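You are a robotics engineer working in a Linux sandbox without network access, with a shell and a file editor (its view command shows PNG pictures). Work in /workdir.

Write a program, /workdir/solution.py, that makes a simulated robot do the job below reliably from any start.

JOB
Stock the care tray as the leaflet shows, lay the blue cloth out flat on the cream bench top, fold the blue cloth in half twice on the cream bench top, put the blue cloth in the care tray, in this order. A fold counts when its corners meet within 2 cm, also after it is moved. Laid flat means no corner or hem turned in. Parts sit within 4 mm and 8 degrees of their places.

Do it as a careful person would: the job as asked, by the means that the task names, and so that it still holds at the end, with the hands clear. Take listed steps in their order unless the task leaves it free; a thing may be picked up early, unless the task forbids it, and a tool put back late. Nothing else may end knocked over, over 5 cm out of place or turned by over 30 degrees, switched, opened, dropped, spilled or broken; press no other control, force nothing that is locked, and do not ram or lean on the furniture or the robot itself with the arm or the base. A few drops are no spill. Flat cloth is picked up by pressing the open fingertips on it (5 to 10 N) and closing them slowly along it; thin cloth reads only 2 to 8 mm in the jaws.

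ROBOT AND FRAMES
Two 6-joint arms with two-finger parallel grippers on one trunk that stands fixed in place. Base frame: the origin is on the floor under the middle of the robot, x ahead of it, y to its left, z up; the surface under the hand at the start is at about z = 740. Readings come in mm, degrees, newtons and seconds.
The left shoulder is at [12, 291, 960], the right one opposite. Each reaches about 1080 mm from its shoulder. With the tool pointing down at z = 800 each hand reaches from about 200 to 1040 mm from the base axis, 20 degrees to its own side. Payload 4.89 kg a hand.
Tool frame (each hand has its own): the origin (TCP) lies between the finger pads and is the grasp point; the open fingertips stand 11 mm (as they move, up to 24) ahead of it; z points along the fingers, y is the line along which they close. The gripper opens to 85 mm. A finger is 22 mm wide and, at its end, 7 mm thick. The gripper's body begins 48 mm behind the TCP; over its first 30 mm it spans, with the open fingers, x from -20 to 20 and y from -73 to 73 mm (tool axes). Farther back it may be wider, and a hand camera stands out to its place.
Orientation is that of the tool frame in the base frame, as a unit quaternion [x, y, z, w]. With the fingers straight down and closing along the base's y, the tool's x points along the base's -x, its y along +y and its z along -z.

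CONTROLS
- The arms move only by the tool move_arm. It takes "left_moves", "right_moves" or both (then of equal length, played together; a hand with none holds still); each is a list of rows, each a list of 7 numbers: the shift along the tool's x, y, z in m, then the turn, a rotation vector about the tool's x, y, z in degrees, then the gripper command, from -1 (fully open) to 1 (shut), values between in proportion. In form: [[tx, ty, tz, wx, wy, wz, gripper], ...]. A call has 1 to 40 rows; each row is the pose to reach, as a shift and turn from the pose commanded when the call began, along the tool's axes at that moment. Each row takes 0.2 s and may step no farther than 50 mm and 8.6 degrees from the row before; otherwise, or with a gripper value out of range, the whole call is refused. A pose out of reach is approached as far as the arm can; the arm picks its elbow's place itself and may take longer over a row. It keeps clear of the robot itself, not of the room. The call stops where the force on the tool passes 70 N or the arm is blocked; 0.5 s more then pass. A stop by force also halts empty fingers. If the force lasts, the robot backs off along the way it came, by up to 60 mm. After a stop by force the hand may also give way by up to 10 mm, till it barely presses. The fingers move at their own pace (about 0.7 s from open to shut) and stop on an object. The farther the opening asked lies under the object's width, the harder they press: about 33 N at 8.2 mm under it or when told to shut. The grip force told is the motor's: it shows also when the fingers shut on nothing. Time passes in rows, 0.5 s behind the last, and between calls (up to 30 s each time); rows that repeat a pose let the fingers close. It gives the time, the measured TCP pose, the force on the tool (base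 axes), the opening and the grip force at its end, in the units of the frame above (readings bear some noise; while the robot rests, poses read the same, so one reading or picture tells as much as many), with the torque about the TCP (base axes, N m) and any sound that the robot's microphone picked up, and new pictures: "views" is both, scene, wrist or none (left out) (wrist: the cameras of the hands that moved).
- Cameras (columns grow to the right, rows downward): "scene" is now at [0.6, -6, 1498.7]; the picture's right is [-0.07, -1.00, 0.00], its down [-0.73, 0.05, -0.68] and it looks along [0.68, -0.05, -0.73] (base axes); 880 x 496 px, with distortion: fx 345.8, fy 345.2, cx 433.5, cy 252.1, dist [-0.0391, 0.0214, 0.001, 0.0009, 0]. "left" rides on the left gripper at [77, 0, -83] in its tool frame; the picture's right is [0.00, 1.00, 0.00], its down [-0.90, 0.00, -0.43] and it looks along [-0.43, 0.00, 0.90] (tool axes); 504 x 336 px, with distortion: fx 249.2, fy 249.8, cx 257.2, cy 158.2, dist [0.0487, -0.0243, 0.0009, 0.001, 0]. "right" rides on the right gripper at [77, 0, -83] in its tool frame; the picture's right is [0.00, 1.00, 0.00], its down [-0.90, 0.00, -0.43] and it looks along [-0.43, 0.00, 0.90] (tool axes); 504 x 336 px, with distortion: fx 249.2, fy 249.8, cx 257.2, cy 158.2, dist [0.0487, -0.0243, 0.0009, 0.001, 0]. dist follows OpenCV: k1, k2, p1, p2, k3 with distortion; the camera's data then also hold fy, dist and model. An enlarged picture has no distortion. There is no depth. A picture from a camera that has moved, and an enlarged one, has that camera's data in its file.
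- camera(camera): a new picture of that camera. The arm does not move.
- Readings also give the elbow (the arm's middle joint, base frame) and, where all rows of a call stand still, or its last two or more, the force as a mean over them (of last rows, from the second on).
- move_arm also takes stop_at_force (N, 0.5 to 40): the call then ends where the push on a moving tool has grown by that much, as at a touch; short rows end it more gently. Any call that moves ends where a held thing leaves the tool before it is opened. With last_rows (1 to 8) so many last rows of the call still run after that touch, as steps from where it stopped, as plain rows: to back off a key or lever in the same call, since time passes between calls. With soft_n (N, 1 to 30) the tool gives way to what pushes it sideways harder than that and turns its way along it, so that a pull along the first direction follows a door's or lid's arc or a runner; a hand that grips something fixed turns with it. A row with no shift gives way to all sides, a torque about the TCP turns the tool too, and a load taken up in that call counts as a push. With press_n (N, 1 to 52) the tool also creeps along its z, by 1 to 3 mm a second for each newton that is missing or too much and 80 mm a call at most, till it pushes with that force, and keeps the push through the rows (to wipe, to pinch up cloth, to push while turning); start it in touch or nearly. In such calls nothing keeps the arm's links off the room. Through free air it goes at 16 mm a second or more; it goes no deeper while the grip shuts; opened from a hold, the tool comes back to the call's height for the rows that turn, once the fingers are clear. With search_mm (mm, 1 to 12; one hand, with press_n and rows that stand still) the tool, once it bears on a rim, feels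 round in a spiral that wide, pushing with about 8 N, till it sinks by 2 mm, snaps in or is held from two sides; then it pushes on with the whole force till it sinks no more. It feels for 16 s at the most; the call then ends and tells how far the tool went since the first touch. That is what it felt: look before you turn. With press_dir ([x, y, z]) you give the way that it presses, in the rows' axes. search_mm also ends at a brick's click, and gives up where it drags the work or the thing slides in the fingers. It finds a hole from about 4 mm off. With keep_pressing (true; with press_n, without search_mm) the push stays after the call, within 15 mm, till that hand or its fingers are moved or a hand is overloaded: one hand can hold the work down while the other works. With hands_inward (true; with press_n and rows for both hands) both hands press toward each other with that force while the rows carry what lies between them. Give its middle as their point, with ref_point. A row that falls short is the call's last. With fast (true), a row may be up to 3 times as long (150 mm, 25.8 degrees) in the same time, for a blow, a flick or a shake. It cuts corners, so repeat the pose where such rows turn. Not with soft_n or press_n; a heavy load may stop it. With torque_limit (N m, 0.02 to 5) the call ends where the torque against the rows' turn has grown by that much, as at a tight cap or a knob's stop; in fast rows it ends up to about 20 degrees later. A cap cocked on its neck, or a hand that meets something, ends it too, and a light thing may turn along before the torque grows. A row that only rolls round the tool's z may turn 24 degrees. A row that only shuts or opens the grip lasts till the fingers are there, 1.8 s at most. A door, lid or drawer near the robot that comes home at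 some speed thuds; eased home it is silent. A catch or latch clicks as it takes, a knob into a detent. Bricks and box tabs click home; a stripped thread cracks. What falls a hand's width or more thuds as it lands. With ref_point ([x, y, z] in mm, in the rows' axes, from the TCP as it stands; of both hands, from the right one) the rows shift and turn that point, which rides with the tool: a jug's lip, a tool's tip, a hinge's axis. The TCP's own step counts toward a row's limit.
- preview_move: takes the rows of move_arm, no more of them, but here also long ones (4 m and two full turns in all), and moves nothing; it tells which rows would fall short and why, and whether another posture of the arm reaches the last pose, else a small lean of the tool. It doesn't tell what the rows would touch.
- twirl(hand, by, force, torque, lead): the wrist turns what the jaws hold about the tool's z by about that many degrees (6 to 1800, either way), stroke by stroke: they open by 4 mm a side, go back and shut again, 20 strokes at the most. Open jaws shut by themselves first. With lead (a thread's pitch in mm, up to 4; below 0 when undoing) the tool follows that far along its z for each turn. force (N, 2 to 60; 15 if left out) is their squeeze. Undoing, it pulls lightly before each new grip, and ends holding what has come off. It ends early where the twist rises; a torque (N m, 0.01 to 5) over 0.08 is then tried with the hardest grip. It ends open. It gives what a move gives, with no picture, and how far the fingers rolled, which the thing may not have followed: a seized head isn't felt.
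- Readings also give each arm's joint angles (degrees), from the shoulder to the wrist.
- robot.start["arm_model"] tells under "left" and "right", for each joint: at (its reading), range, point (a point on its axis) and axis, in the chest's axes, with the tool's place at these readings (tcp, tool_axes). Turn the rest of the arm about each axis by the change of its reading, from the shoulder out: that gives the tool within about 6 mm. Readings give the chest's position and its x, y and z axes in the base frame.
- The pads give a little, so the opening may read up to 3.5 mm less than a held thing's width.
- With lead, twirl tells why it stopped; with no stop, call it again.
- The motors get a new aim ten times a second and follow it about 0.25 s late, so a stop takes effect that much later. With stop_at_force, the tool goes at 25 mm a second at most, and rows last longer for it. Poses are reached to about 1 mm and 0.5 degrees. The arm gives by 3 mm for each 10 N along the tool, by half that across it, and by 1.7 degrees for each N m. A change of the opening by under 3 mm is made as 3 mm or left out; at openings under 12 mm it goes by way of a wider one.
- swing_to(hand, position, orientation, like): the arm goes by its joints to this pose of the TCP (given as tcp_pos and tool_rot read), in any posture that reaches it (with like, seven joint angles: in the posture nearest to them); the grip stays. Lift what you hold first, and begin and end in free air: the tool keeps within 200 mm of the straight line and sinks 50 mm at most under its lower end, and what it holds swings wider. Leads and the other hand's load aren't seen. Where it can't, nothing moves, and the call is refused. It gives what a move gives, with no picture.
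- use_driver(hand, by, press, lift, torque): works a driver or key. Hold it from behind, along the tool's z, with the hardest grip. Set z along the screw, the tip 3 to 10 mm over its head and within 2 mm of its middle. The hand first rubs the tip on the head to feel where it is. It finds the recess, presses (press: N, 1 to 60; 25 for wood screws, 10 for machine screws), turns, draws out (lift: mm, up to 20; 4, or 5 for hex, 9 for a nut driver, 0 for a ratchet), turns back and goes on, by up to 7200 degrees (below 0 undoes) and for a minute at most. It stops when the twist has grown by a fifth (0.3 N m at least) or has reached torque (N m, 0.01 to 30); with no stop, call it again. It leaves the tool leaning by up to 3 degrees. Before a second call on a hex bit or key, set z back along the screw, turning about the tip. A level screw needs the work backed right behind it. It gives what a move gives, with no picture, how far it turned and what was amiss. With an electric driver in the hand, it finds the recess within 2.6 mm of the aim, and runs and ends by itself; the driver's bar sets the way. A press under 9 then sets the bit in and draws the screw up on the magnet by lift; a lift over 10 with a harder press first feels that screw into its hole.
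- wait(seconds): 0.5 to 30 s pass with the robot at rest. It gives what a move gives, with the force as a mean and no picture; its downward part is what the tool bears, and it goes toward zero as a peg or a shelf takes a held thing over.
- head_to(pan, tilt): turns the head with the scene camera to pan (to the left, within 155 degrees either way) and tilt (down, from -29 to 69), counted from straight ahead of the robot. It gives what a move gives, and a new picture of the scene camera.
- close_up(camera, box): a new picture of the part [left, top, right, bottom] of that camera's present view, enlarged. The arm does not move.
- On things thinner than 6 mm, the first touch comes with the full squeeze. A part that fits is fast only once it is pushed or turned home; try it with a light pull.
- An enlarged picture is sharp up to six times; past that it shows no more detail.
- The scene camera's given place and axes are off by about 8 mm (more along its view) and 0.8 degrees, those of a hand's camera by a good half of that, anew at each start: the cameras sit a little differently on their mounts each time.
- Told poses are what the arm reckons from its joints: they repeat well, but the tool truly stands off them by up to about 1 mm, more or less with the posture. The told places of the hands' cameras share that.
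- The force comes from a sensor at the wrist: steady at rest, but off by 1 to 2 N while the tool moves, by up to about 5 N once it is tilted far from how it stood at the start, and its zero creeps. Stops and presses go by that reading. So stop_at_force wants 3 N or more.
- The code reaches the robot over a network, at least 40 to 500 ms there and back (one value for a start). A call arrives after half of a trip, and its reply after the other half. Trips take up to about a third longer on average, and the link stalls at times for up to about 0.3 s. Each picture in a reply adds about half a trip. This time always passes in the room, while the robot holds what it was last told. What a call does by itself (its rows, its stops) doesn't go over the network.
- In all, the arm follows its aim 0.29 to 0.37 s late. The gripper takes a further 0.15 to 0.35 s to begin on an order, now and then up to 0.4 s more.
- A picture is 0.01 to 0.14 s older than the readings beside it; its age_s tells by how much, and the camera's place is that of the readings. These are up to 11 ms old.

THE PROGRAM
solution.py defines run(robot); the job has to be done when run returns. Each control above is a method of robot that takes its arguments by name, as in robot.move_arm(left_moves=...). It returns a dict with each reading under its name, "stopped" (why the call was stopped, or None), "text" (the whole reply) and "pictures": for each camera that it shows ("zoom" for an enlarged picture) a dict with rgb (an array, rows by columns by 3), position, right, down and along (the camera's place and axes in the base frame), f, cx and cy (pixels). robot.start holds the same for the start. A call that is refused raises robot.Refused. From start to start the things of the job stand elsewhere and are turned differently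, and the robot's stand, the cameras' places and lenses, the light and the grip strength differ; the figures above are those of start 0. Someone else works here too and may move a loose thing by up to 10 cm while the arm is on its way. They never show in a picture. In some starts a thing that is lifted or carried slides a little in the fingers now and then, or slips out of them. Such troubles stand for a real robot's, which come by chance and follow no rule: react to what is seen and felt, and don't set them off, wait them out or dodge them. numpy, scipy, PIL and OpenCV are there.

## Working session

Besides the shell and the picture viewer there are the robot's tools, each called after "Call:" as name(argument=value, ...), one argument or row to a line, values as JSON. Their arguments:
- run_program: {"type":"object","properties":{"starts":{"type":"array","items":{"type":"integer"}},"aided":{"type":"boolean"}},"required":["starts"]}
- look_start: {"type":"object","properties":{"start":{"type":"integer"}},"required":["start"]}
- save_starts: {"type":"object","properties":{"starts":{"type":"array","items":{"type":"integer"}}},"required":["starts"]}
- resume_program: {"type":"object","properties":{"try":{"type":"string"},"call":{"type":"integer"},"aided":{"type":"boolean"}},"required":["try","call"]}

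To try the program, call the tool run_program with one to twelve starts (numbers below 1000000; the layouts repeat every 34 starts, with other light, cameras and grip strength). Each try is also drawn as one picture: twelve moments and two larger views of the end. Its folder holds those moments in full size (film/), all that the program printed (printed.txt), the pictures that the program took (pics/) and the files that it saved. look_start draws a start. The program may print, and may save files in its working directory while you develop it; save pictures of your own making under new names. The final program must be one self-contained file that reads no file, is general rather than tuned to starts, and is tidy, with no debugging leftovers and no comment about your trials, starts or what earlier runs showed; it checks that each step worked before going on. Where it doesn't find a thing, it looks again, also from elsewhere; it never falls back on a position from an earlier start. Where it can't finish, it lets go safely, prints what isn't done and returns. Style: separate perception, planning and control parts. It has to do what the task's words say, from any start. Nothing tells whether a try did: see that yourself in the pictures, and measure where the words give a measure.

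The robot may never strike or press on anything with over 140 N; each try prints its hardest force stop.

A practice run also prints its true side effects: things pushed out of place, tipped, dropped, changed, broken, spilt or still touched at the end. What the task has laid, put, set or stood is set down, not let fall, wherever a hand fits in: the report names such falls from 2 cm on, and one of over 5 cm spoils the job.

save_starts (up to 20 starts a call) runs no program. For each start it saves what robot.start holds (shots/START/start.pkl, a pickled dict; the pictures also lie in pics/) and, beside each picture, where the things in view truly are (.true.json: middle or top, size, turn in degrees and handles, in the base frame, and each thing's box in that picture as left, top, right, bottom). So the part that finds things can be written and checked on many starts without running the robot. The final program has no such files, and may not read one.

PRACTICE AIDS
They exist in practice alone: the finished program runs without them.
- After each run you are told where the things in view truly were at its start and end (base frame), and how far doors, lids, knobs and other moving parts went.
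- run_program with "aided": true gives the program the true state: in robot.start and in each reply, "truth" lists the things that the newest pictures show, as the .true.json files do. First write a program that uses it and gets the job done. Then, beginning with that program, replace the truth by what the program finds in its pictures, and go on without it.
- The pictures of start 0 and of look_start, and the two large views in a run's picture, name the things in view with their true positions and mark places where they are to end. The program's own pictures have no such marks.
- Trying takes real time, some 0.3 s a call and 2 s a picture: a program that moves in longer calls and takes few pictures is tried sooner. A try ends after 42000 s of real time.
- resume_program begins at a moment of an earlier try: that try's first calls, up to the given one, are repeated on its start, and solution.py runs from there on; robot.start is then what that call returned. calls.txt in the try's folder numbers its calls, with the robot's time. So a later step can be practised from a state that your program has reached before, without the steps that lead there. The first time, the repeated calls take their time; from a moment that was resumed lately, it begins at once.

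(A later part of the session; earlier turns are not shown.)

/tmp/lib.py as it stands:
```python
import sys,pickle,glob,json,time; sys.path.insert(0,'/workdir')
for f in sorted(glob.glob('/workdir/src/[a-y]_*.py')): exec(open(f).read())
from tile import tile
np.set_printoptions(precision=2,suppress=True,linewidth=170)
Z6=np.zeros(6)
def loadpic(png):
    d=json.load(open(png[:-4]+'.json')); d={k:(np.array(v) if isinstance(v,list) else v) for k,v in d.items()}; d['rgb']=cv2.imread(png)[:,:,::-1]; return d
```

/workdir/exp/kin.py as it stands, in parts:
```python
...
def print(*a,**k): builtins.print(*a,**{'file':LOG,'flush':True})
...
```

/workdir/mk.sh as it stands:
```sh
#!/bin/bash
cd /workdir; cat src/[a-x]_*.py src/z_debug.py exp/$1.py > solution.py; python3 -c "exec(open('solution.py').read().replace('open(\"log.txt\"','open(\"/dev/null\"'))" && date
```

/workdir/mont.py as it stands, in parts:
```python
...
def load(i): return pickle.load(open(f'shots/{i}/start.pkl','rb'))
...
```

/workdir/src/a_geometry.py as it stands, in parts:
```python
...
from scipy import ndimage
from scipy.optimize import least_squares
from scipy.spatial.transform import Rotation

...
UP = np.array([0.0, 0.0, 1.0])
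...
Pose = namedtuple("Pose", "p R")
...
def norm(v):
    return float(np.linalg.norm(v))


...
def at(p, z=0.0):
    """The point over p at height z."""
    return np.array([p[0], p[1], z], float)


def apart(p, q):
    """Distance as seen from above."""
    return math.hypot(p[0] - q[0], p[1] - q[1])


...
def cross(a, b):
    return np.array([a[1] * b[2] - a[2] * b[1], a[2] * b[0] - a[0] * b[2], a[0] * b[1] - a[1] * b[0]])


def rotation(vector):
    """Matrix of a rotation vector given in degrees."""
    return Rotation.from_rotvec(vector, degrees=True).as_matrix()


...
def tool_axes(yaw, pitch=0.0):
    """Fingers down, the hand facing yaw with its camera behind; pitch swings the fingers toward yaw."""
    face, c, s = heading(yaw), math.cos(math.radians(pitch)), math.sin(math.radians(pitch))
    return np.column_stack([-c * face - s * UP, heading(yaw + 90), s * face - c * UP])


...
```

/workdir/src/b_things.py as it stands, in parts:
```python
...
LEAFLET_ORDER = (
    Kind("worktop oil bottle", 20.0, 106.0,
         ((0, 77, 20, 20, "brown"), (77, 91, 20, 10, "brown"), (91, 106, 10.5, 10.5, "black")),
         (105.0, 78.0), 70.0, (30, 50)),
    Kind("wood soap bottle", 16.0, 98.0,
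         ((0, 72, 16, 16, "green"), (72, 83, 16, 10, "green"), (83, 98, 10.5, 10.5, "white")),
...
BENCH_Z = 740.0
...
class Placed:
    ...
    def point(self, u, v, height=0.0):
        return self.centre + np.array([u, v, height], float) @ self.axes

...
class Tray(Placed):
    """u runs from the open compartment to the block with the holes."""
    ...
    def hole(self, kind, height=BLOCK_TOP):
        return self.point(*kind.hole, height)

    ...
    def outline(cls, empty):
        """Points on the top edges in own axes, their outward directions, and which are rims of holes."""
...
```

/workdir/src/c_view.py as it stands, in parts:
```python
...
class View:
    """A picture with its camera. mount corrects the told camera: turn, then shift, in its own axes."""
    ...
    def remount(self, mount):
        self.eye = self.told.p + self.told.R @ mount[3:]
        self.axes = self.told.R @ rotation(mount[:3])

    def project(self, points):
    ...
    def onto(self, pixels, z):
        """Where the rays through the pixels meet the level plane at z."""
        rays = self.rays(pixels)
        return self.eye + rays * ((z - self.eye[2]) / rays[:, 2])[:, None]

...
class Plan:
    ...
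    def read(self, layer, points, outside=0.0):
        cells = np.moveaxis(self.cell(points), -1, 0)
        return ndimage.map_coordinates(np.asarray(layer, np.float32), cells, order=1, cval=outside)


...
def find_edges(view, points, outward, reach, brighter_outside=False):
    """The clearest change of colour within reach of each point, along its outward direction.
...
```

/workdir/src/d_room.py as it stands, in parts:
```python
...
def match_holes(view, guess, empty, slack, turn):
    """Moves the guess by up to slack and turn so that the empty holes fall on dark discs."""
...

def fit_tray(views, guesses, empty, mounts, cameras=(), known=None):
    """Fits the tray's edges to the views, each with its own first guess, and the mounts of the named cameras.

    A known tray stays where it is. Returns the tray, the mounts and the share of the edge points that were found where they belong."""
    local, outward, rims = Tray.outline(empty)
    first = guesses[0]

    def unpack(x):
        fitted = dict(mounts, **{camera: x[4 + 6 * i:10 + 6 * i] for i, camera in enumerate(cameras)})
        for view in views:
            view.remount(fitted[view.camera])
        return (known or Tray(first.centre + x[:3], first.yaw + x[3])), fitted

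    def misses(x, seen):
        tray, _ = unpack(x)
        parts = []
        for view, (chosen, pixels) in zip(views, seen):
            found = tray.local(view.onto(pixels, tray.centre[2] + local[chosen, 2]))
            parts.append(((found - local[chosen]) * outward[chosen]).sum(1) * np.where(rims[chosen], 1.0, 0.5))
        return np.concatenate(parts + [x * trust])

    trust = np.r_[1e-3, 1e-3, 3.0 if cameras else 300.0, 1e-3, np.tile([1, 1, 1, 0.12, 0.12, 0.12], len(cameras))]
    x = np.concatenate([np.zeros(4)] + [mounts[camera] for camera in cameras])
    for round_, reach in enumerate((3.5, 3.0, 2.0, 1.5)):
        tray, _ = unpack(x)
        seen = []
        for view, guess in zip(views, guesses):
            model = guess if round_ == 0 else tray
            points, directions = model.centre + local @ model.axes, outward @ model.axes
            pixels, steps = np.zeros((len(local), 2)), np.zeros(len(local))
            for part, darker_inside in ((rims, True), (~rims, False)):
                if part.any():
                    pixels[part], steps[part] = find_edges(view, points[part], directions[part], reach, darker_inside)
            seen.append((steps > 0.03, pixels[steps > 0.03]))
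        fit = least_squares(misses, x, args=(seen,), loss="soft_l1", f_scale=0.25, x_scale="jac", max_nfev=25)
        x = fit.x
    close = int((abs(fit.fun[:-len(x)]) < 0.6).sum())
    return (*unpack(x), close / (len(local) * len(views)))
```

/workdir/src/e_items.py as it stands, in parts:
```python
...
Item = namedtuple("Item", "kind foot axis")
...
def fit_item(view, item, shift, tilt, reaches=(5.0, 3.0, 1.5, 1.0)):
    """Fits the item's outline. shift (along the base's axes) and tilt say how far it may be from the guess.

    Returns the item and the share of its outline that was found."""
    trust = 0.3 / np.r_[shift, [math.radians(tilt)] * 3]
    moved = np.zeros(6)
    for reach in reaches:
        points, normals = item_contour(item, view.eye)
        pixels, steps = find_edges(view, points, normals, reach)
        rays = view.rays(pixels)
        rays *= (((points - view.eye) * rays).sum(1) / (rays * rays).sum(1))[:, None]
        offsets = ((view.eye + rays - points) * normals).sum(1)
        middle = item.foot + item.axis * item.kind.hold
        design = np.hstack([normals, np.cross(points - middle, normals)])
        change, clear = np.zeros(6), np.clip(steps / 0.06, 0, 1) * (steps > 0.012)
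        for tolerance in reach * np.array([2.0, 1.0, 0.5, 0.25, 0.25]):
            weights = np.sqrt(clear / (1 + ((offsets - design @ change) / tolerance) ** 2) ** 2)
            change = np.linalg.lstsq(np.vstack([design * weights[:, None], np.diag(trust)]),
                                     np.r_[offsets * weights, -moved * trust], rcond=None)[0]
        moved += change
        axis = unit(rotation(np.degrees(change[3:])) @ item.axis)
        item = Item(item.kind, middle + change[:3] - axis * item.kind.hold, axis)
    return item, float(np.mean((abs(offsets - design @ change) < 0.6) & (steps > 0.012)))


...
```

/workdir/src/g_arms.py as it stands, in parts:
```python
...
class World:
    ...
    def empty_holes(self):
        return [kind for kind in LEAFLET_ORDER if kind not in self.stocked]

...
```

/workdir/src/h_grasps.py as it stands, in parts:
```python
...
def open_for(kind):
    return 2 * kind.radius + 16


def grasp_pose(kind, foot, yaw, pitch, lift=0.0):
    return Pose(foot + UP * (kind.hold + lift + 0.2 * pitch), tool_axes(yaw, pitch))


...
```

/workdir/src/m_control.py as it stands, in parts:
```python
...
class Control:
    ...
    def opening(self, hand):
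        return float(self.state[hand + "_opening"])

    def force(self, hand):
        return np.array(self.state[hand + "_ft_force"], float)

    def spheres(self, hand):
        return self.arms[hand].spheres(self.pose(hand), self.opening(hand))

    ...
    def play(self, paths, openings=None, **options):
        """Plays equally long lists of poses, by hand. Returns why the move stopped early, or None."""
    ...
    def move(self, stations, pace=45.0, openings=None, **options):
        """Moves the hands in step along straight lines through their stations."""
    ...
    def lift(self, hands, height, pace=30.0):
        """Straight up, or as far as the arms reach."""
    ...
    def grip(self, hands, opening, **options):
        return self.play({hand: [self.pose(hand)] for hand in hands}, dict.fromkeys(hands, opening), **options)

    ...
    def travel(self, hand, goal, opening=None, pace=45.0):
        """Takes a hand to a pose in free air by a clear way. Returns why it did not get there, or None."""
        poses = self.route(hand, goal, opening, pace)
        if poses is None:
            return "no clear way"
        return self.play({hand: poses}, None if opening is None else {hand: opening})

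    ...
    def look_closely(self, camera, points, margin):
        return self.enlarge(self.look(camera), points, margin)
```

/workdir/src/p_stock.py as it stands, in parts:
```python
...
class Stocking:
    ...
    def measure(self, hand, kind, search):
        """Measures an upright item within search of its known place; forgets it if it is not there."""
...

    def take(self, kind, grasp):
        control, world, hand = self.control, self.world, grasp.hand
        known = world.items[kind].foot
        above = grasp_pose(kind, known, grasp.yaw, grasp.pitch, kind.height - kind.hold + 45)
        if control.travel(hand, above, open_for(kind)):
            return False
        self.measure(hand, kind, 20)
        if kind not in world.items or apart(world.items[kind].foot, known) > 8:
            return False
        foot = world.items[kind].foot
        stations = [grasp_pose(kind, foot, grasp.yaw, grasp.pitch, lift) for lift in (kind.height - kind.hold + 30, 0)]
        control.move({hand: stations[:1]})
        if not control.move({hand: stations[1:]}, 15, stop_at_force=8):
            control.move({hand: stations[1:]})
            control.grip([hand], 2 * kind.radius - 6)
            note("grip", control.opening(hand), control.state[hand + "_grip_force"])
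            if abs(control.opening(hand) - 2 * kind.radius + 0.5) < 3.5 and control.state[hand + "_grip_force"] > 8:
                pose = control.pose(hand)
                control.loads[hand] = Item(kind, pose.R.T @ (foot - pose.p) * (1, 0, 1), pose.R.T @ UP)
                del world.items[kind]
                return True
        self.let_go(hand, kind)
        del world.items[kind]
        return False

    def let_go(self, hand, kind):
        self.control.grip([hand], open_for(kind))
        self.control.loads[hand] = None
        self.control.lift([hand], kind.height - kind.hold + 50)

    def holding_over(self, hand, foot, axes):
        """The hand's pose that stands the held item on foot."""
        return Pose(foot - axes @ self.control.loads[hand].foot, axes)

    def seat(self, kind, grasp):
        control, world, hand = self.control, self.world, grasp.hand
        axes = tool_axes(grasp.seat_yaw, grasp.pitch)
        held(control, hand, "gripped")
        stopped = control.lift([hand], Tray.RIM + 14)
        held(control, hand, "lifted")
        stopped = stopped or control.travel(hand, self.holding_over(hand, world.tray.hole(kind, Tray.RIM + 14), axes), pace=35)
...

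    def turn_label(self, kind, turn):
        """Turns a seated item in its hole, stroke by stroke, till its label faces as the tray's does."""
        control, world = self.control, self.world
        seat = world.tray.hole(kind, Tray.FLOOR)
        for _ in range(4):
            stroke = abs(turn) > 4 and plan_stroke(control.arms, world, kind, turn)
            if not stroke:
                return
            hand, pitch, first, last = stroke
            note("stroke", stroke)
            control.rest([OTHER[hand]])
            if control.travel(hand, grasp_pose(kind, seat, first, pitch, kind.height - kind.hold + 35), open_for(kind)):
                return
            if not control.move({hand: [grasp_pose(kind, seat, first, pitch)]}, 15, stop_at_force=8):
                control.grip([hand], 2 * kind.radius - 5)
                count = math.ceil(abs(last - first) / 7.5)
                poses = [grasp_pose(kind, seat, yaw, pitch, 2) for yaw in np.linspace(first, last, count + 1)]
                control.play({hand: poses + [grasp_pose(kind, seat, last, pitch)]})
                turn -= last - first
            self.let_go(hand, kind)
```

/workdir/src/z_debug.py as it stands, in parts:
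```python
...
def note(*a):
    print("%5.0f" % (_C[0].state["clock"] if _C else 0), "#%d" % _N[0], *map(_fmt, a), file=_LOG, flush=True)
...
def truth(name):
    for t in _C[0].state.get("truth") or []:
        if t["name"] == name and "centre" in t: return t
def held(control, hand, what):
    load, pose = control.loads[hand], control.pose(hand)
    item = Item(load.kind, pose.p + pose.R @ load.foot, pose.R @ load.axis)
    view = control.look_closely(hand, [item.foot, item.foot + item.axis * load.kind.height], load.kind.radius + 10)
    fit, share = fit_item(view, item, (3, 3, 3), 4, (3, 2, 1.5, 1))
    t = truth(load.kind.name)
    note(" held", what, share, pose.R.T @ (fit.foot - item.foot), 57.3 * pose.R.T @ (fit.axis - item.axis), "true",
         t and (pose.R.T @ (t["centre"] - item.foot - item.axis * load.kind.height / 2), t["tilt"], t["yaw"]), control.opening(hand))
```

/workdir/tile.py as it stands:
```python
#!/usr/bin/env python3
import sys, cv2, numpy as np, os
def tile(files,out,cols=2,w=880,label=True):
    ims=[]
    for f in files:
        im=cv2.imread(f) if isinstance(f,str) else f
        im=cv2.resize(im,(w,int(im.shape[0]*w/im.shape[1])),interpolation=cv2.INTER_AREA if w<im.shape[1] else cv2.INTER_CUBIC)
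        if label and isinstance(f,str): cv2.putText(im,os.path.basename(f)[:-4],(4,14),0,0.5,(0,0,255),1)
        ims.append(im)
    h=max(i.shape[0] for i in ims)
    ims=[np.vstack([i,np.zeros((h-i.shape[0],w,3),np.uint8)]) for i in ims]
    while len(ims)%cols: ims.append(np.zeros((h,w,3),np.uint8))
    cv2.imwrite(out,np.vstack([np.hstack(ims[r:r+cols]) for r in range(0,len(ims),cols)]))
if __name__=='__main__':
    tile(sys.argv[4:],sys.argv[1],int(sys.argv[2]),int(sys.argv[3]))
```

```bash
cd /workdir; cat > /tmp/cal.py <<'E'
exec(open('/tmp/lib.py').read())
def calviews(D):
    fs=sorted(glob.glob(D+'/pics/*.png')); out=[]
    for a,b in zip(fs,fs[1:]):
        if b.endswith('zoom.png') and int(b.split('/')[-1][:3])<52 and not a.endswith('scene.png'):
            cam=a.split('_')[-1][:-4]; out.append((cam,loadpic(b)))
    return out
if __name__=='__main__':
  for D,c,yaw in (('runs/013_start15',(615,207,740),81),('runs/013_start0',(657,-250,740),-94),('runs/013_start5',(641,-109,740),94)):
    vs=[View(p,c_,Z6) for c_,p in calviews(D)]; tray=Tray(c,yaw)
    ms=[match_holes(v,tray,LEAFLET_ORDER,40,4) for v in vs]
    print(D); 
    for v,(s,g) in zip(vs,ms): print('  ',v.camera,round(s,2),g.centre-c,g.yaw-yaw)
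    mounts={k:Z6 for k in ('scene','left','right')}
    t,m,sh=fit_tray(vs,[g for s,g in ms],LEAFLET_ORDER,mounts,['left','right'])
    print(t.centre-c,t.yaw-yaw,m['left'],m['right'],sh)
    ims=[]
    local,outward,rims=Tray.outline(LEAFLET_ORDER)
    for v in vs:
        im=cv2.resize(v.rgb[:,:,::-1].astype(np.uint8),None,fx=2,fy=2,interpolation=cv2.INTER_CUBIC)
        for q in v.project(t.centre+local@t.axes): cv2.circle(im,tuple(np.rint(q*2+0.5).astype(int)),1,(0,0,255),-1)
        ims.append(im)
    if '15' in D: tile([ims[i] for i in (0,2,3,8)],'v/a.png',2,900)
E
python3 /tmp/cal.py
```

```text
runs/013_start15
   left 0.92 [-2. -7.  0.] 0.0
   left 0.87 [ 3. -8.  0.] 0.0
   left 0.92 [ 6. -4.  0.] 0.0
   left 0.84 [ 6. -4.  0.] 0.0
   left 0.82 [7. 1. 0.] 0.0
   left 0.95 [4. 5. 0.] 0.0
   right 0.85 [4. 4. 0.] 0.0
   right 1.01 [2. 5. 0.] 0.0
   right 0.98 [-1.  3.  0.] 0.0
   right 0.92 [-2.  3.  0.] 0.0
   right 0.94 [-3.  0.  0.] 0.0
   right 1.06 [-2. -2.  0.] 0.0
[1.06 0.25 4.96] 0.1587581739356807 [  0.01   0.21  -0.21   0.49  -3.12 -10.49] [ 0.14 -0.11 -0.27 -3.19  2.77 -5.2 ] 0.8040021929824561
runs/013_start0
   left 0.9 [-6.  4.  0.] 0.0
   left 0.82 [-4. -3.  0.] -1.0
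   left 0.81 [-3. -8.  0.] -1.0
   left 0.75 [-2. -8.  0.] -1.0
   left 0.84 [  3. -10.   0.] -1.0
   left 0.81 [ 8. -7.  0.] -1.0
   right 0.88 [5. 1. 0.] 0.0
   right 0.98 [4. 4. 0.] 0.0
   right 0.86 [1. 5. 0.] 0.0
   right 0.9 [0. 7. 0.] 0.0
   right 0.82 [-4.  8.  0.] 0.0
   right 1.06 [-4.  3.  0.] 0.0
[0.55 0.07 3.72] -0.26700422683713043 [ 0.34 -0.02  0.07  7.49  1.   -1.55] [ 0.08 -0.62 -0.1  -1.02  1.19 -9.11] 0.8163377192982456
runs/013_start5
   left 0.74 [ 3. -3.  0.] 0.0
   left 0.94 [4. 1. 0.] 0.0
   left 0.91 [3. 4. 0.] 0.0
   left 0.87 [4. 4. 0.] 0.0
   left 0.87 [1. 5. 0.] 0.0
   left 1.04 [-2.  4.  0.] 0.0
   right 0.8 [-3.  2.  0.] 0.0
   right 0.84 [-6. -3.  0.] 0.0
   right 0.84 [-2. -4.  0.] 0.0
   right 0.81 [-3. -3.  0.] 0.0
   right 0.86 [ 0. -3.  0.] 0.0
   right 0.94 [ 3. -4.  0.] 0.0
[ 0.11  0.62 -0.02] -0.3761427348216131 [ 0.17 -0.2   0.21 -3.38  0.47 -0.32] [-0.01  0.1   0.4   0.56  4.34 -2.32] 0.8220942982456141
```

View /workdir/v/a.png

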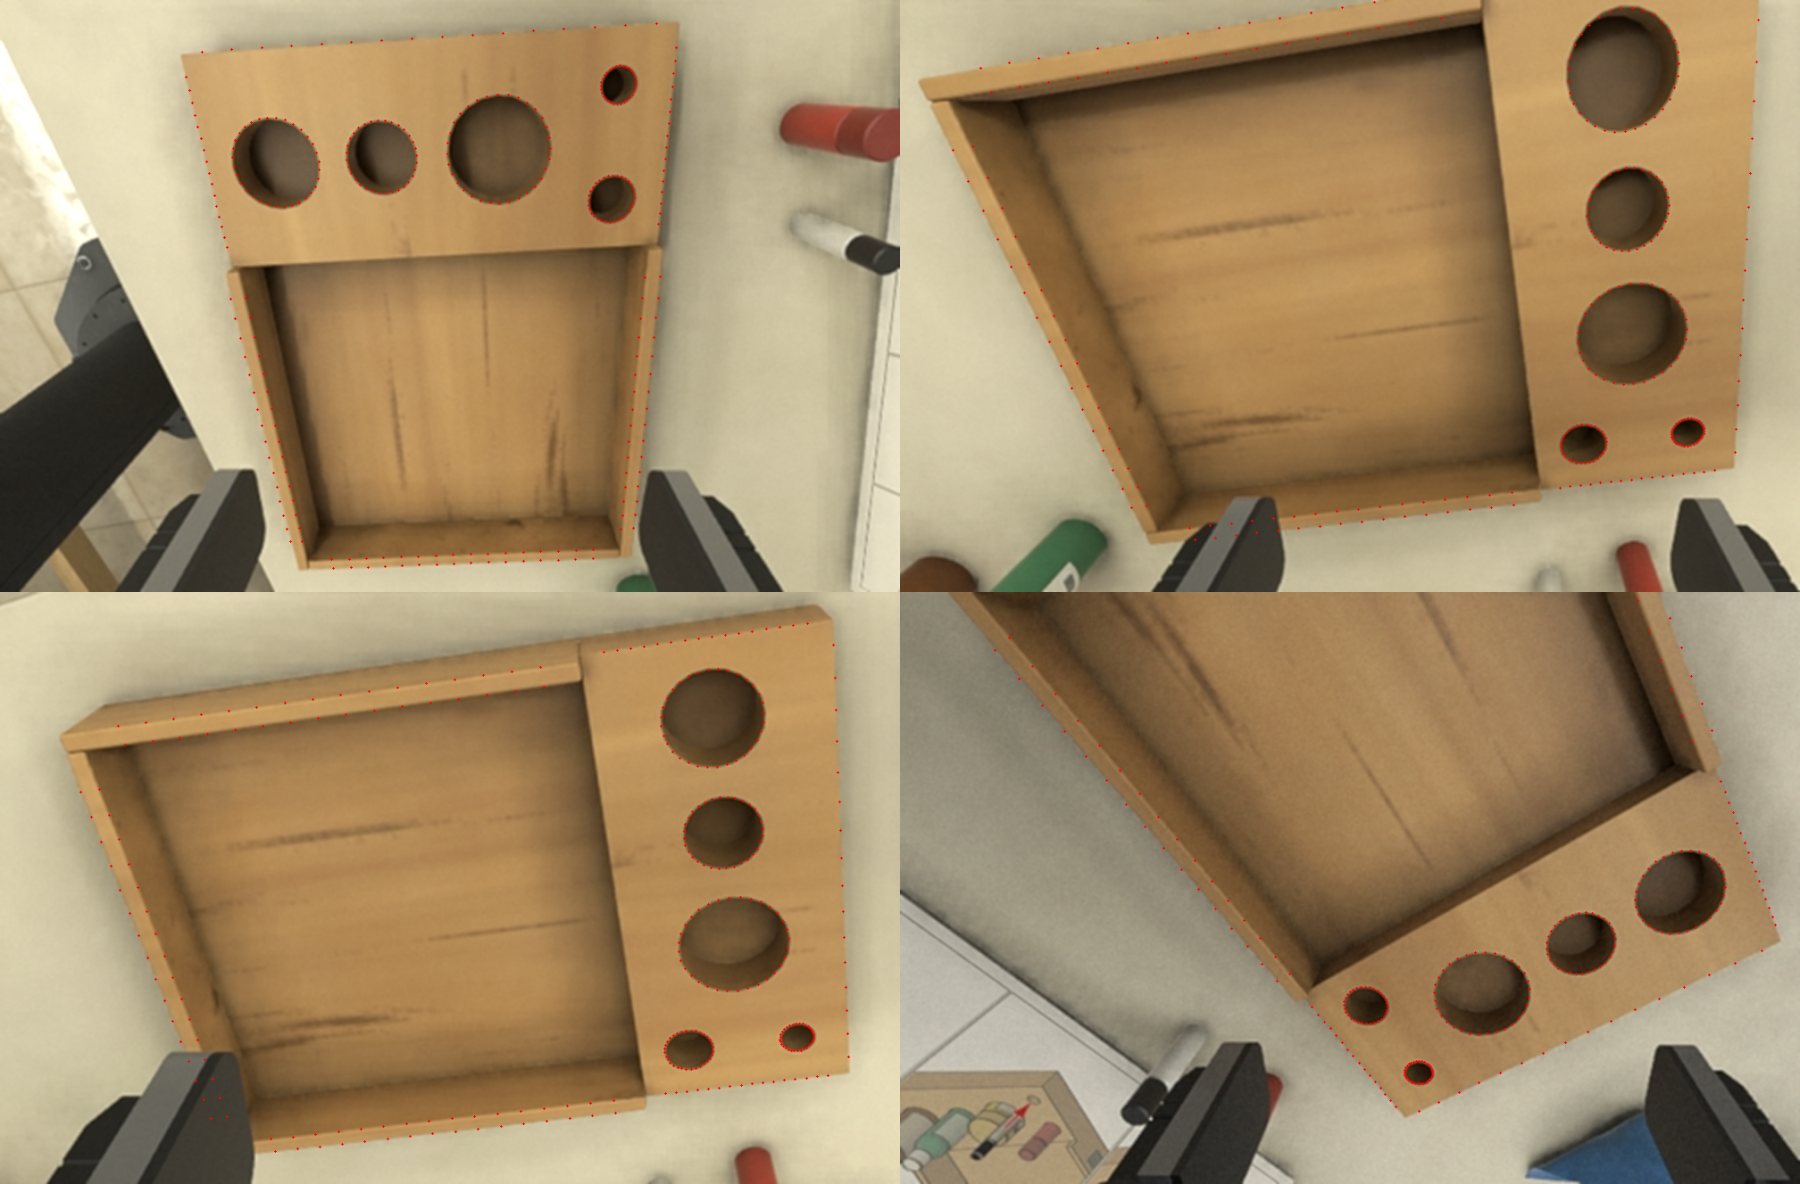

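```bash
cd /workdir; python3 - <<'E'
import re
s=open('src/d_room.py').read()
a=s.index('def fit_tray(')
s=s[:a]+'''def fit_tray(views, guesses, empty, mounts, cameras=(), known=None):
    """Fits the tray's edges to the views, each with its own first guess, and the mounts of the named cameras.

    A known tray stays where it is. Returns the tray, the mounts and the share of the edges that were found."""
    local, outward, rims = Tray.outline(empty)
    first = guesses[0]

    def unpack(x):
        fitted = dict(mounts, **{camera: x[3 + 6 * i:9 + 6 * i] for i, camera in enumerate(cameras)})
        for view in views:
            view.remount(fitted[view.camera])
        return (known or Tray(first.centre + at(x), first.yaw + x[2])), fitted

    def misses(x, seen):
        tray, _ = unpack(x)
        parts = []
        for view, (chosen, pixels) in zip(views, seen):
            found = tray.local(view.onto(pixels, tray.centre[2] + local[chosen, 2]))
            parts.append(((found - local[chosen]) * outward[chosen]).sum(1) * np.where(rims[chosen], 1.0, 0.5))
        return np.concatenate(parts)

    trust = np.r_[1e-3, 1e-3, 1e-3, np.tile([1, 1, 1, 0.12, 0.12, 0.12], len(cameras))]
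    x = np.concatenate([np.zeros(3)] + [mounts[camera] for camera in cameras])
    for round_, reach in enumerate((3.5, 3.0, 2.0, 1.5)):
        tray, _ = unpack(x)
        seen = []
        for view, guess in zip(views, guesses):
            model = guess if round_ == 0 else tray
            points, directions = model.centre + local @ model.axes, outward @ model.axes
            pixels, steps = np.zeros((len(local), 2)), np.zeros(len(local))
            for part, darker_inside in ((rims, True), (~rims, False)):
                if part.any():
                    pixels[part], steps[part] = find_edges(view, points[part], directions[part], reach, darker_inside)
            seen.append((steps > 0.03, pixels[steps > 0.03]))
        offsets = misses(x, seen)
        design = np.column_stack([(misses(x + step, seen) - offsets) / 0.01 for step in 0.01 * np.eye(len(x))])
        x = x + robust_step(design, -offsets, 1.0, trust, x, (20.0, 2.0, 1.0, 0.5, 0.4, 0.4))
    close = int((abs(misses(x, seen)) < 0.6).sum())
    return (*unpack(x), close / (len(local) * len(views)))
'''
open('src/d_room.py','w').write(s)
s=open('src/c_view.py').read()
s+='''

def robust_step(design, offsets, weights, trust, moved, tolerances):
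    """The change of parameters that explains most of the offsets; trust holds moved plus the change near zero."""
    change = np.zeros(len(trust))
    for tolerance in tolerances:
        scale = np.sqrt(weights) / (1 + ((offsets - design @ change) / tolerance) ** 2)
        change = np.linalg.lstsq(np.vstack([design * scale[:, None], np.diag(trust)]),
                                 np.r_[offsets * scale, -moved * trust], rcond=None)[0]
    return change
'''
open('src/c_view.py','w').write(s)
s=open('src/e_items.py').read()
a=s.index('        change, clear = np.zeros(6)'); b=s.index('        moved += change')
s=s[:a]+'''        clear = np.clip(steps / 0.06, 0, 1) * (steps > 0.012)
        change = robust_step(design, offsets, clear, trust, moved, reach * np.array([2.0, 1.0, 0.5, 0.25, 0.25]))
'''+s[b:]
open('src/e_items.py','w').write(s)
s=open('src/a_geometry.py').read().replace('from scipy.optimize import least_squares\n','')
open('src/a_geometry.py','w').write(s)
E
sed -i 's/    for v,(s,g) in zip(vs,ms): print.*/    pass/' /tmp/cal.py; time python3 /tmp/cal.py; grep -l . shots/*/pics/000_scene.true.json | wc -l; python3 - <<'E'
import json,glob
zs=set()
for f in glob.glob('/workdir/shots/*/pics/000_scene.true.json'):
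    d=json.load(open(f)); d=d if isinstance(d,list) else d.get('things',d)
    for t in d:
        if t['name']=='care tray' and 'centre' in t: zs.add(t['centre'][2])
print(zs)
E
```

```text
runs/013_start15
[1.05 0.3  0.  ] 0.16102053353796464 [ 0.01  0.21 -0.21  0.58 -5.31 -5.98] [ 0.13 -0.1  -0.28 -3.21  0.61 -0.74] 0.7955043859649122
runs/013_start0
[ 0.64 -0.09  0.  ] -0.2714686351629041 [ 0.23 -0.02  0.06  7.45 -1.27  1.65] [ 0.1  -0.61 -0.06 -1.26 -0.24 -5.72] 0.7881030701754386
runs/013_start5
[0.07 0.62 0.  ] -0.36179087647161623 [ 0.17 -0.2   0.19 -3.37  0.54 -0.35] [-0.03  0.12  0.4   0.45  4.21 -2.41] 0.8144188596491229
34
{760.0}
real	0m15.342s
user	0m15.680s
sys	0m0.423s
```

```bash
cd /workdir; python3 - <<'E'
s=open('src/p_stock.py').read()
a=s.index('    def take(self, kind, grasp):'); b=s.index('    def turn_label(self')
s=s[:a]+'''    def take(self, kind, grasp):
        control, world, hand = self.control, self.world, grasp.hand
        known = world.items[kind].foot
        above = grasp_pose(kind, known, grasp.yaw, grasp.pitch, kind.height - kind.hold + 45)
        if control.travel(hand, above, open_for(kind)):
            return False
        self.measure(hand, kind, 20)
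        if kind not in world.items or apart(world.items[kind].foot, known) > 8:
            return False
        item = world.items.pop(kind)
        stations = [grasp_pose(kind, item.foot, grasp.yaw, grasp.pitch, lift) for lift in (kind.height - kind.hold + 30, 0)]
        control.move({hand: stations[:1]})
        if not control.move({hand: stations[1:]}, 15, stop_at_force=8):
            control.move({hand: stations[1:]})
            if self.close_on(hand, item):
                return True
        self.let_go(hand, kind)
        return False

    def close_on(self, hand, item):
        control, kind = self.control, item.kind
        control.grip([hand], 2 * kind.radius - 9)
        note("grip", control.opening(hand), control.state[hand + "_grip_force"])
        pose = control.pose(hand)
        control.loads[hand] = Item(kind, pose.R.T @ (item.foot - pose.p) * (1, 0, 1), pose.R.T @ item.axis)
        return self.gripping(hand)

    def gripping(self, hand):
        control = self.control
        return (abs(control.opening(hand) - 2 * control.loads[hand].kind.radius + 1) < 3.5
                and control.state[hand + "_grip_force"] > 8)

    def let_go(self, hand, kind):
        self.control.grip([hand], open_for(kind))
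        self.control.loads[hand] = None
        self.control.lift([hand], kind.height - kind.hold + 50)

    def check_load(self, hand, afresh=False):
        """Looks how the held item sits in the fingers. Returns how far it has slid, or None if it is gone."""
        control = self.control
        if not self.gripping(hand):
            note("LOST", control.opening(hand))
            return None
        pose, known = control.pose(hand), control.carried(hand)
        kind = known.kind
        view = control.look_closely(hand, [known.foot - UP * 30, known.foot + known.axis * kind.height], kind.radius + 8)
        fits = [fit_item(view, Item(kind, known.foot - known.axis * slide, known.axis), (3, 3, 3), 2, (3, 2, 1.5, 1))
                for slide in range(0, 36, 5)]
        item, share = max(fits, key=lambda fit: fit[1] - 0.01 * min(norm(fit[0].foot - known.foot), 8))
        shift = item.foot - known.foot
        t = truth(kind.name)
        note(" held", share, fits[0][1], pose.R.T @ shift, 57.3 * pose.R.T @ (item.axis - known.axis), "true",
             t and (pose.R.T @ (t["centre"] - known.foot - known.axis * kind.height / 2), t["tilt"], t["yaw"]), control.opening(hand))
        if share < 0.6 or not (afresh or apart(shift, (0, 0)) > 2.5 or abs(shift[2]) > 5):
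            return 0.0
        axis = item.axis if norm(item.axis - known.axis) > 0.07 else known.axis
        control.loads[hand] = Item(kind, pose.R.T @ (item.foot - pose.p), pose.R.T @ axis)
        return norm(shift)

    def holding_over(self, hand, foot, axes):
        """The hand's pose, with nearly these axes, that stands the held item upright on foot."""
        load = self.control.loads[hand]
        axes = rotation(np.degrees(cross(axes @ load.axis, UP))) @ axes
        return Pose(foot - axes @ load.foot, axes)

    def put_back(self, hand):
        """Lowers what the hand holds till it stands, and lets go."""
        control = self.control
        item, now = control.carried(hand), control.pose(hand)
        if self.gripping(hand) or control.opening(hand) > 6:
            control.move({hand: [Pose(now.p - UP * (item.foot[2] - BENCH_Z + 3), now.R)]}, 6, stop_at_force=5)
        self.let_go(hand, item.kind)

    def check_tray(self, hand):
        """Measures the tray again from the hand. False if it is not where it was."""
        control, world = self.control, self.world
        tray = world.tray
        view = control.look_closely(hand, [tray.point(u, v, 30) for u in (40, 155) for v in (-112, 112)], 10)
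        tray, _, share = fit_tray([view], [tray], world.empty_holes(), control.mounts)
        t = truth("care tray")
        note("tray", share, tray.point(105, 0) - world.tray.point(105, 0), tray.yaw, t and (tray.centre - t["centre"], t["yaw"]))
        if share > 0.15:
            world.tray = tray
        return share > 0.15

    def carry(self, kind, grasp):
        """Takes the held item to just over its hole."""
        control, world, hand = self.control, self.world, grasp.hand
        axes = tool_axes(grasp.seat_yaw, grasp.pitch)
        for height in (15, Tray.RIM):
            stopped = control.lift([hand], height, 15)
            slid = self.check_load(hand)
            if stopped or slid is None or slid > 8:
                return False
        stopped = control.travel(hand, self.holding_over(hand, world.tray.hole(kind, Tray.RIM + 14), axes), pace=30)
        return self.check_load(hand) is not None and not stopped

    def seat(self, kind, grasp):
        control, world, hand = self.control, self.world, grasp.hand
        axes = tool_axes(grasp.seat_yaw, grasp.pitch)
        if not self.carry(kind, grasp):
            self.put_back(hand)
            return False
        self.check_tray(hand)
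        for attempt in range(3):
            for _ in range(2):
                control.move({hand: [self.holding_over(hand, world.tray.hole(kind, Tray.BLOCK_TOP + 4), axes)]}, 15)
            seated = self.holding_over(hand, world.tray.hole(kind, Tray.FLOOR), axes)
            control.move({hand: [Pose(seated.p - UP * 3, seated.R)]}, 4, stop_at_force=5)
            note("down", control.pose(hand).p - seated.p, control.force(hand))
            if control.pose(hand).p[2] > seated.p[2] + 6 and attempt:
                control.play({hand: [control.pose(hand)] * 3}, press_n=8, search_mm=5,
                             press_dir=(control.pose(hand).R.T @ -UP).tolist())
                note("search", control.pose(hand).p - seated.p, control.force(hand))
            if control.pose(hand).p[2] < seated.p[2] + 6:
                world.stocked.append(kind)
                self.let_go(hand, kind)
                return True
            control.lift([hand], 20)
            if self.check_load(hand, afresh=True) is None:
                break
            self.check_tray(hand)
        self.put_back(hand)
        return False

'''+s[b:]
open('src/p_stock.py','w').write(s)
s=open('src/m_control.py').read()
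s=s.replace('''    def spheres(self, hand):''','''    def carried(self, hand):
        load, pose = self.loads[hand], self.pose(hand)
        return Item(load.kind, pose.p + pose.R @ load.foot, pose.R @ load.axis)

    def spheres(self, hand):''')
open('src/m_control.py','w').write(s)
s=open('src/z_debug.py').read()
s=s[:s.index('def held(')]
open('src/z_debug.py','w').write(s)
E
./mk.sh r1
```

```text
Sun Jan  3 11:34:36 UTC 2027
```

Call:
run_program(
  starts=[0,15,1,2,3,4,6,7],
  aided=true,
)

```text
start 0: the program ran to its end; ended at 132 s after 114 calls; force stops 0; side effects: none; picture: runs/014_start0/film.png
truly, at the start (base frame, mm): care tray middle [657.0, -250.0, 760.0], turned -94.0 degrees; worktop oil bottle middle [721.0, -503.0, 793.0], turned 64.0 degrees; wood soap bottle middle [525.0, -538.0, 789.0], turned -122.0 degrees; beeswax jar middle [616.0, -499.0, 766.0], turned 174.0 degrees; touch-up stick middle [866.0, -277.0, 775.0], turned 145.0 degrees; touch-up pen middle [886.0, -156.0, 776.0], turned -83.0 degrees; blue cloth middle [673.0, 76.0, 758.0], its own corners [[610.0, 171.0, 741.0], [649.0, 75.0, 741.0], [789.0, 17.0, 741.0], [631.0, 72.0, 782.0]], 20% lying open; cream bench top top [880.0, -100.0, 740.0], turned -90.0 degrees; care tray top [661.0, -204.0, 746.0], turned -94.0 degrees
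truly, at the end (base frame, mm): care tray middle [657.0, -250.0, 760.0], turned -94.0 degrees; worktop oil bottle middle [728.0, -360.0, 799.0], turned -94.0 degrees; wood soap bottle middle [576.0, -473.0, 756.0], turned -35.0 degrees; beeswax jar middle [618.0, -504.0, 766.0], turned 176.0 degrees; touch-up stick middle [866.0, -277.0, 775.0], turned 145.0 degrees; touch-up pen middle [886.0, -156.0, 776.0], turned -83.0 degrees; blue cloth middle [673.0, 76.0, 758.0], its own corners [[610.0, 171.0, 741.0], [649.0, 75.0, 741.0], [789.0, 17.0, 741.0], [631.0, 72.0, 782.0]], 20% lying open; cream bench top top [880.0, -100.0, 740.0], turned -90.0 degrees; care tray top [661.0, -204.0, 746.0], turned -94.0 degrees

start 15: the program ran to its end; ended at 213 s after 200 calls; force stops 0; side effects: none; picture: runs/014_start15/film.png
truly, at the start (base frame, mm): care tray middle [615.0, 207.0, 760.0], turned 81.0 degrees; worktop oil bottle middle [714.0, -143.0, 793.0], turned -107.0 degrees; wood soap bottle middle [710.0, -39.0, 789.0], turned 119.0 degrees; beeswax jar middle [527.0, -154.0, 766.0], turned -32.0 degrees; touch-up stick middle [818.0, 283.0, 775.0], turned -41.0 degrees; touch-up pen middle [823.0, 229.0, 776.0], turned -93.0 degrees; blue cloth middle [636.0, 548.0, 760.0], its own corners [[619.0, 662.0, 743.0], [633.0, 566.0, 741.0], [742.0, 457.0, 741.0], [592.0, 597.0, 776.0]], 19% lying open; cream bench top top [830.0, 350.0, 740.0], turned -90.0 degrees; care tray top [608.0, 161.0, 746.0], turned 81.0 degrees
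truly, at the end (base frame, mm): care tray middle [614.0, 208.0, 760.0], turned 80.0 degrees; worktop oil bottle middle [556.0, 326.0, 799.0], turned 80.0 degrees; wood soap bottle middle [606.0, 317.0, 795.0], turned 83.0 degrees; beeswax jar middle [663.0, 307.0, 772.0], turned 77.0 degrees; touch-up stick middle [714.0, 272.0, 781.0], turned -41.0 degrees; touch-up pen middle [722.0, 323.0, 782.0], turned -43.0 degrees; blue cloth middle [636.0, 548.0, 760.0], its own corners [[619.0, 662.0, 743.0], [633.0, 566.0, 741.0], [742.0, 457.0, 741.0], [592.0, 597.0, 776.0]], 19% lying open; cream bench top top [830.0, 350.0, 740.0], turned -90.0 degrees; care tray top [607.0, 163.0, 746.0], turned 80.0 degrees

start 1: the program ran to its end; ended at 178 s after 175 calls; force stops 0; side effects: none; picture: runs/014_start1/film.png
truly, at the start (base frame, mm): care tray middle [660.0, -220.0, 760.0], turned -90.0 degrees; worktop oil bottle middle [703.0, -525.0, 793.0], turned -90.0 degrees; wood soap bottle middle [539.0, -427.0, 789.0], turned -2.0 degrees; beeswax jar middle [886.0, -215.0, 766.0], turned -69.0 degrees; touch-up stick middle [895.0, -307.0, 775.0], turned -139.0 degrees; touch-up pen middle [897.0, -132.0, 776.0], turned -73.0 degrees; blue cloth middle [661.0, 143.0, 757.0], its own corners [[657.0, 269.0, 741.0], [666.0, 164.0, 740.0], [752.0, 32.0, 741.0], [601.0, 159.0, 741.0]], 26% lying open; cream bench top top [880.0, -50.0, 740.0], turned -90.0 degrees; care tray top [660.0, -174.0, 746.0], turned -90.0 degrees
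truly, at the end (base frame, mm): care tray middle [660.0, -220.0, 760.0], turned -90.0 degrees; worktop oil bottle middle [702.0, -525.0, 793.0], turned -80.0 degrees; wood soap bottle middle [539.0, -427.0, 789.0], turned -2.0 degrees; beeswax jar middle [886.0, -215.0, 766.0], turned -69.0 degrees; touch-up stick middle [895.0, -307.0, 775.0], turned -139.0 degrees; touch-up pen middle [897.0, -132.0, 776.0], turned -73.0 degrees; blue cloth middle [661.0, 143.0, 757.0], its own corners [[657.0, 269.0, 741.0], [666.0, 164.0, 740.0], [752.0, 32.0, 741.0], [601.0, 159.0, 741.0]], 26% lying open; cream bench top top [880.0, -50.0, 740.0], turned -90.0 degrees; care tray top [660.0, -174.0, 746.0], turned -90.0 degrees

start 2: the program ran to its end; ended at 226 s after 222 calls; force stops 0; side effects: none; picture: runs/014_start2/film.png
truly, at the start (base frame, mm): care tray middle [654.0, -105.0, 760.0], turned -93.0 degrees; worktop oil bottle middle [717.0, -393.0, 793.0], turned -23.0 degrees; wood soap bottle middle [629.0, -412.0, 789.0], turned -64.0 degrees; beeswax jar middle [867.0, -240.0, 766.0], turned -28.0 degrees; touch-up stick middle [845.0, 21.0, 775.0], turned -83.0 degrees; touch-up pen middle [809.0, 86.0, 776.0], turned -92.0 degrees; blue cloth middle [702.0, 305.0, 757.0], its own corners [[629.0, 402.0, 741.0], [664.0, 311.0, 743.0], [813.0, 267.0, 741.0], [689.0, 310.0, 780.0]], 19% lying open; cream bench top top [880.0, 100.0, 740.0], turned -90.0 degrees; care tray top [657.0, -59.0, 746.0], turned -93.0 degrees
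truly, at the end (base frame, mm): care tray middle [654.0, -105.0, 760.0], turned -93.0 degrees; worktop oil bottle middle [727.0, -214.0, 799.0], turned -90.0 degrees; wood soap bottle middle [675.0, -210.0, 795.0], turned -93.0 degrees; beeswax jar middle [618.0, -207.0, 772.0], turned -93.0 degrees; touch-up stick middle [564.0, -180.0, 781.0], turned -102.0 degrees; touch-up pen middle [562.0, -231.0, 782.0], turned 178.0 degrees; blue cloth middle [702.0, 305.0, 757.0], its own corners [[629.0, 402.0, 741.0], [664.0, 311.0, 743.0], [813.0, 267.0, 741.0], [689.0, 310.0, 780.0]], 19% lying open; cream bench top top [880.0, 100.0, 740.0], turned -90.0 degrees; care tray top [657.0, -59.0, 746.0], turned -93.0 degrees

start 3: the program ran to its end; ended at 115 s after 110 calls; force stops 0; side effects: none; picture: runs/014_start3/film.png
truly, at the start (base frame, mm): care tray middle [660.0, 20.0, 760.0], turned -84.0 degrees; worktop oil bottle middle [848.0, -160.0, 793.0], turned 93.0 degrees; wood soap bottle middle [830.0, -77.0, 789.0], turned -95.0 degrees; beeswax jar middle [670.0, -195.0, 766.0], turned 24.0 degrees; touch-up stick middle [783.0, -199.0, 775.0], turned -11.0 degrees; touch-up pen middle [814.0, 35.0, 776.0], turned -77.0 degrees; blue cloth middle [683.0, 417.0, 759.0], its own corners [[677.0, 545.0, 744.0], [655.0, 428.0, 741.0], [767.0, 329.0, 741.0], [648.0, 416.0, 785.0]], 19% lying open; cream bench top top [880.0, 200.0, 740.0], turned -90.0 degrees; care tray top [655.0, 66.0, 746.0], turned -84.0 degrees
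truly, at the end (base frame, mm): care tray middle [660.0, 20.0, 760.0], turned -84.0 degrees; worktop oil bottle middle [749.0, -76.0, 799.0], turned -84.0 degrees; wood soap bottle middle [829.0, -75.0, 789.0], turned -90.0 degrees; beeswax jar middle [670.0, -195.0, 766.0], turned 24.0 degrees; touch-up stick middle [783.0, -199.0, 775.0], turned -11.0 degrees; touch-up pen middle [814.0, 35.0, 776.0], turned -77.0 degrees; blue cloth middle [683.0, 417.0, 759.0], its own corners [[677.0, 545.0, 744.0], [655.0, 428.0, 741.0], [767.0, 329.0, 741.0], [648.0, 416.0, 785.0]], 19% lying open; cream bench top top [880.0, 200.0, 740.0], turned -90.0 degrees; care tray top [655.0, 66.0, 746.0], turned -84.0 degrees

start 4: the program ran to its end; ended at 217 s after 201 calls; force stops 0; side effects: none; picture: runs/014_start4/film.png
truly, at the start (base frame, mm): care tray middle [640.0, -70.0, 760.0], turned -96.0 degrees; worktop oil bottle middle [858.0, -146.0, 793.0], turned -87.0 degrees; wood soap bottle middle [714.0, -287.0, 789.0], turned 97.0 degrees; beeswax jar middle [537.0, -362.0, 766.0], turned 64.0 degrees; touch-up stick middle [835.0, 27.0, 775.0], turned -139.0 degrees; touch-up pen middle [859.0, -16.0, 776.0], turned -117.0 degrees; blue cloth middle [676.0, 261.0, 756.0], its own corners [[654.0, 382.0, 745.0], [667.0, 281.0, 740.0], [799.0, 201.0, 749.0], [592.0, 263.0, 741.0]], 28% lying open; cream bench top top [880.0, 100.0, 740.0], turned -90.0 degrees; care tray top [645.0, -25.0, 746.0], turned -96.0 degrees
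truly, at the end (base frame, mm): care tray middle [640.0, -70.0, 760.0], turned -96.0 degrees; worktop oil bottle middle [707.0, -182.0, 799.0], turned -99.0 degrees; wood soap bottle middle [655.0, -177.0, 795.0], turned -96.0 degrees; beeswax jar middle [598.0, -171.0, 772.0], turned -96.0 degrees; touch-up stick middle [545.0, -139.0, 781.0], turned -159.0 degrees; touch-up pen middle [540.0, -192.0, 782.0], turned -107.0 degrees; blue cloth middle [676.0, 261.0, 756.0], its own corners [[654.0, 382.0, 745.0], [667.0, 281.0, 740.0], [799.0, 201.0, 749.0], [592.0, 263.0, 741.0]], 28% lying open; cream bench top top [880.0, 100.0, 740.0], turned -90.0 degrees; care tray top [645.0, -25.0, 746.0], turned -96.0 degrees

start 6: the program ran to its end; ended at 216 s after 175 calls; force stops 0; side effects: none; picture: runs/014_start6/film.png
truly, at the start (base frame, mm): care tray middle [684.0, -160.0, 760.0], turned -91.0 degrees; worktop oil bottle middle [868.0, -189.0, 793.0], turned -43.0 degrees; wood soap bottle middle [795.0, -368.0, 789.0], turned -171.0 degrees; beeswax jar middle [632.0, -370.0, 766.0], turned -156.0 degrees; touch-up stick middle [781.0, -466.0, 775.0], turned -48.0 degrees; touch-up pen middle [936.0, -128.0, 776.0], turned -121.0 degrees; blue cloth middle [698.0, 180.0, 756.0], its own corners [[686.0, 300.0, 743.0], [708.0, 211.0, 741.0], [780.0, 75.0, 741.0], [709.0, 238.0, 779.0]], 24% lying open; cream bench top top [930.0, 0.0, 740.0], turned -90.0 degrees; care tray top [684.0, -114.0, 746.0], turned -91.0 degrees
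truly, at the end (base frame, mm): care tray middle [684.0, -160.0, 760.0], turned -91.0 degrees; worktop oil bottle middle [760.0, -267.0, 799.0], turned -91.0 degrees; wood soap bottle middle [708.0, -266.0, 795.0], turned -90.0 degrees; beeswax jar middle [651.0, -266.0, 772.0], turned -90.0 degrees; touch-up stick middle [781.0, -466.0, 775.0], turned -48.0 degrees; touch-up pen middle [936.0, -128.0, 776.0], turned -121.0 degrees; blue cloth middle [698.0, 180.0, 756.0], its own corners [[686.0, 300.0, 743.0], [708.0, 211.0, 741.0], [780.0, 75.0, 741.0], [709.0, 238.0, 779.0]], 24% lying open; cream bench top top [930.0, 0.0, 740.0], turned -90.0 degrees; care tray top [684.0, -114.0, 746.0], turned -91.0 degrees

start 7: the program ran to its end; ended at 295 s after 237 calls; force stops 0; side effects: none; picture: runs/014_start7/film.png
truly, at the start (base frame, mm): care tray middle [670.0, -243.0, 760.0], turned -86.0 degrees; worktop oil bottle middle [684.0, -526.0, 793.0], turned 28.0 degrees; wood soap bottle middle [839.0, -501.0, 789.0], turned 20.0 degrees; beeswax jar middle [863.0, -422.0, 766.0], turned 20.0 degrees; touch-up stick middle [657.0, -445.0, 775.0], turned 121.0 degrees; touch-up pen middle [848.0, -135.0, 776.0], turned -67.0 degrees; blue cloth middle [777.0, 96.0, 757.0], its own corners [[780.0, 212.0, 741.0], [757.0, 107.0, 741.0], [841.0, -46.0, 754.0], [720.0, 149.0, 745.0]], 27% lying open; cream bench top top [930.0, -100.0, 740.0], turned -90.0 degrees; care tray top [667.0, -197.0, 746.0], turned -86.0 degrees
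truly, at the end (base frame, mm): care tray middle [670.0, -243.0, 760.0], turned -86.0 degrees; worktop oil bottle middle [756.0, -342.0, 799.0], turned -86.0 degrees; wood soap bottle middle [703.0, -346.0, 795.0], turned -88.0 degrees; beeswax jar middle [647.0, -350.0, 772.0], turned -88.0 degrees; touch-up stick middle [589.0, -328.0, 781.0], turned 102.0 degrees; touch-up pen middle [592.0, -379.0, 782.0], turned -30.0 degrees; blue cloth middle [777.0, 96.0, 757.0], its own corners [[780.0, 212.0, 741.0], [757.0, 107.0, 741.0], [841.0, -46.0, 754.0], [720.0, 149.0, 745.0]], 27% lying open; cream bench top top [930.0, -100.0, 740.0], turned -90.0 degrees; care tray top [667.0, -197.0, 746.0], turned -86.0 degrees
```

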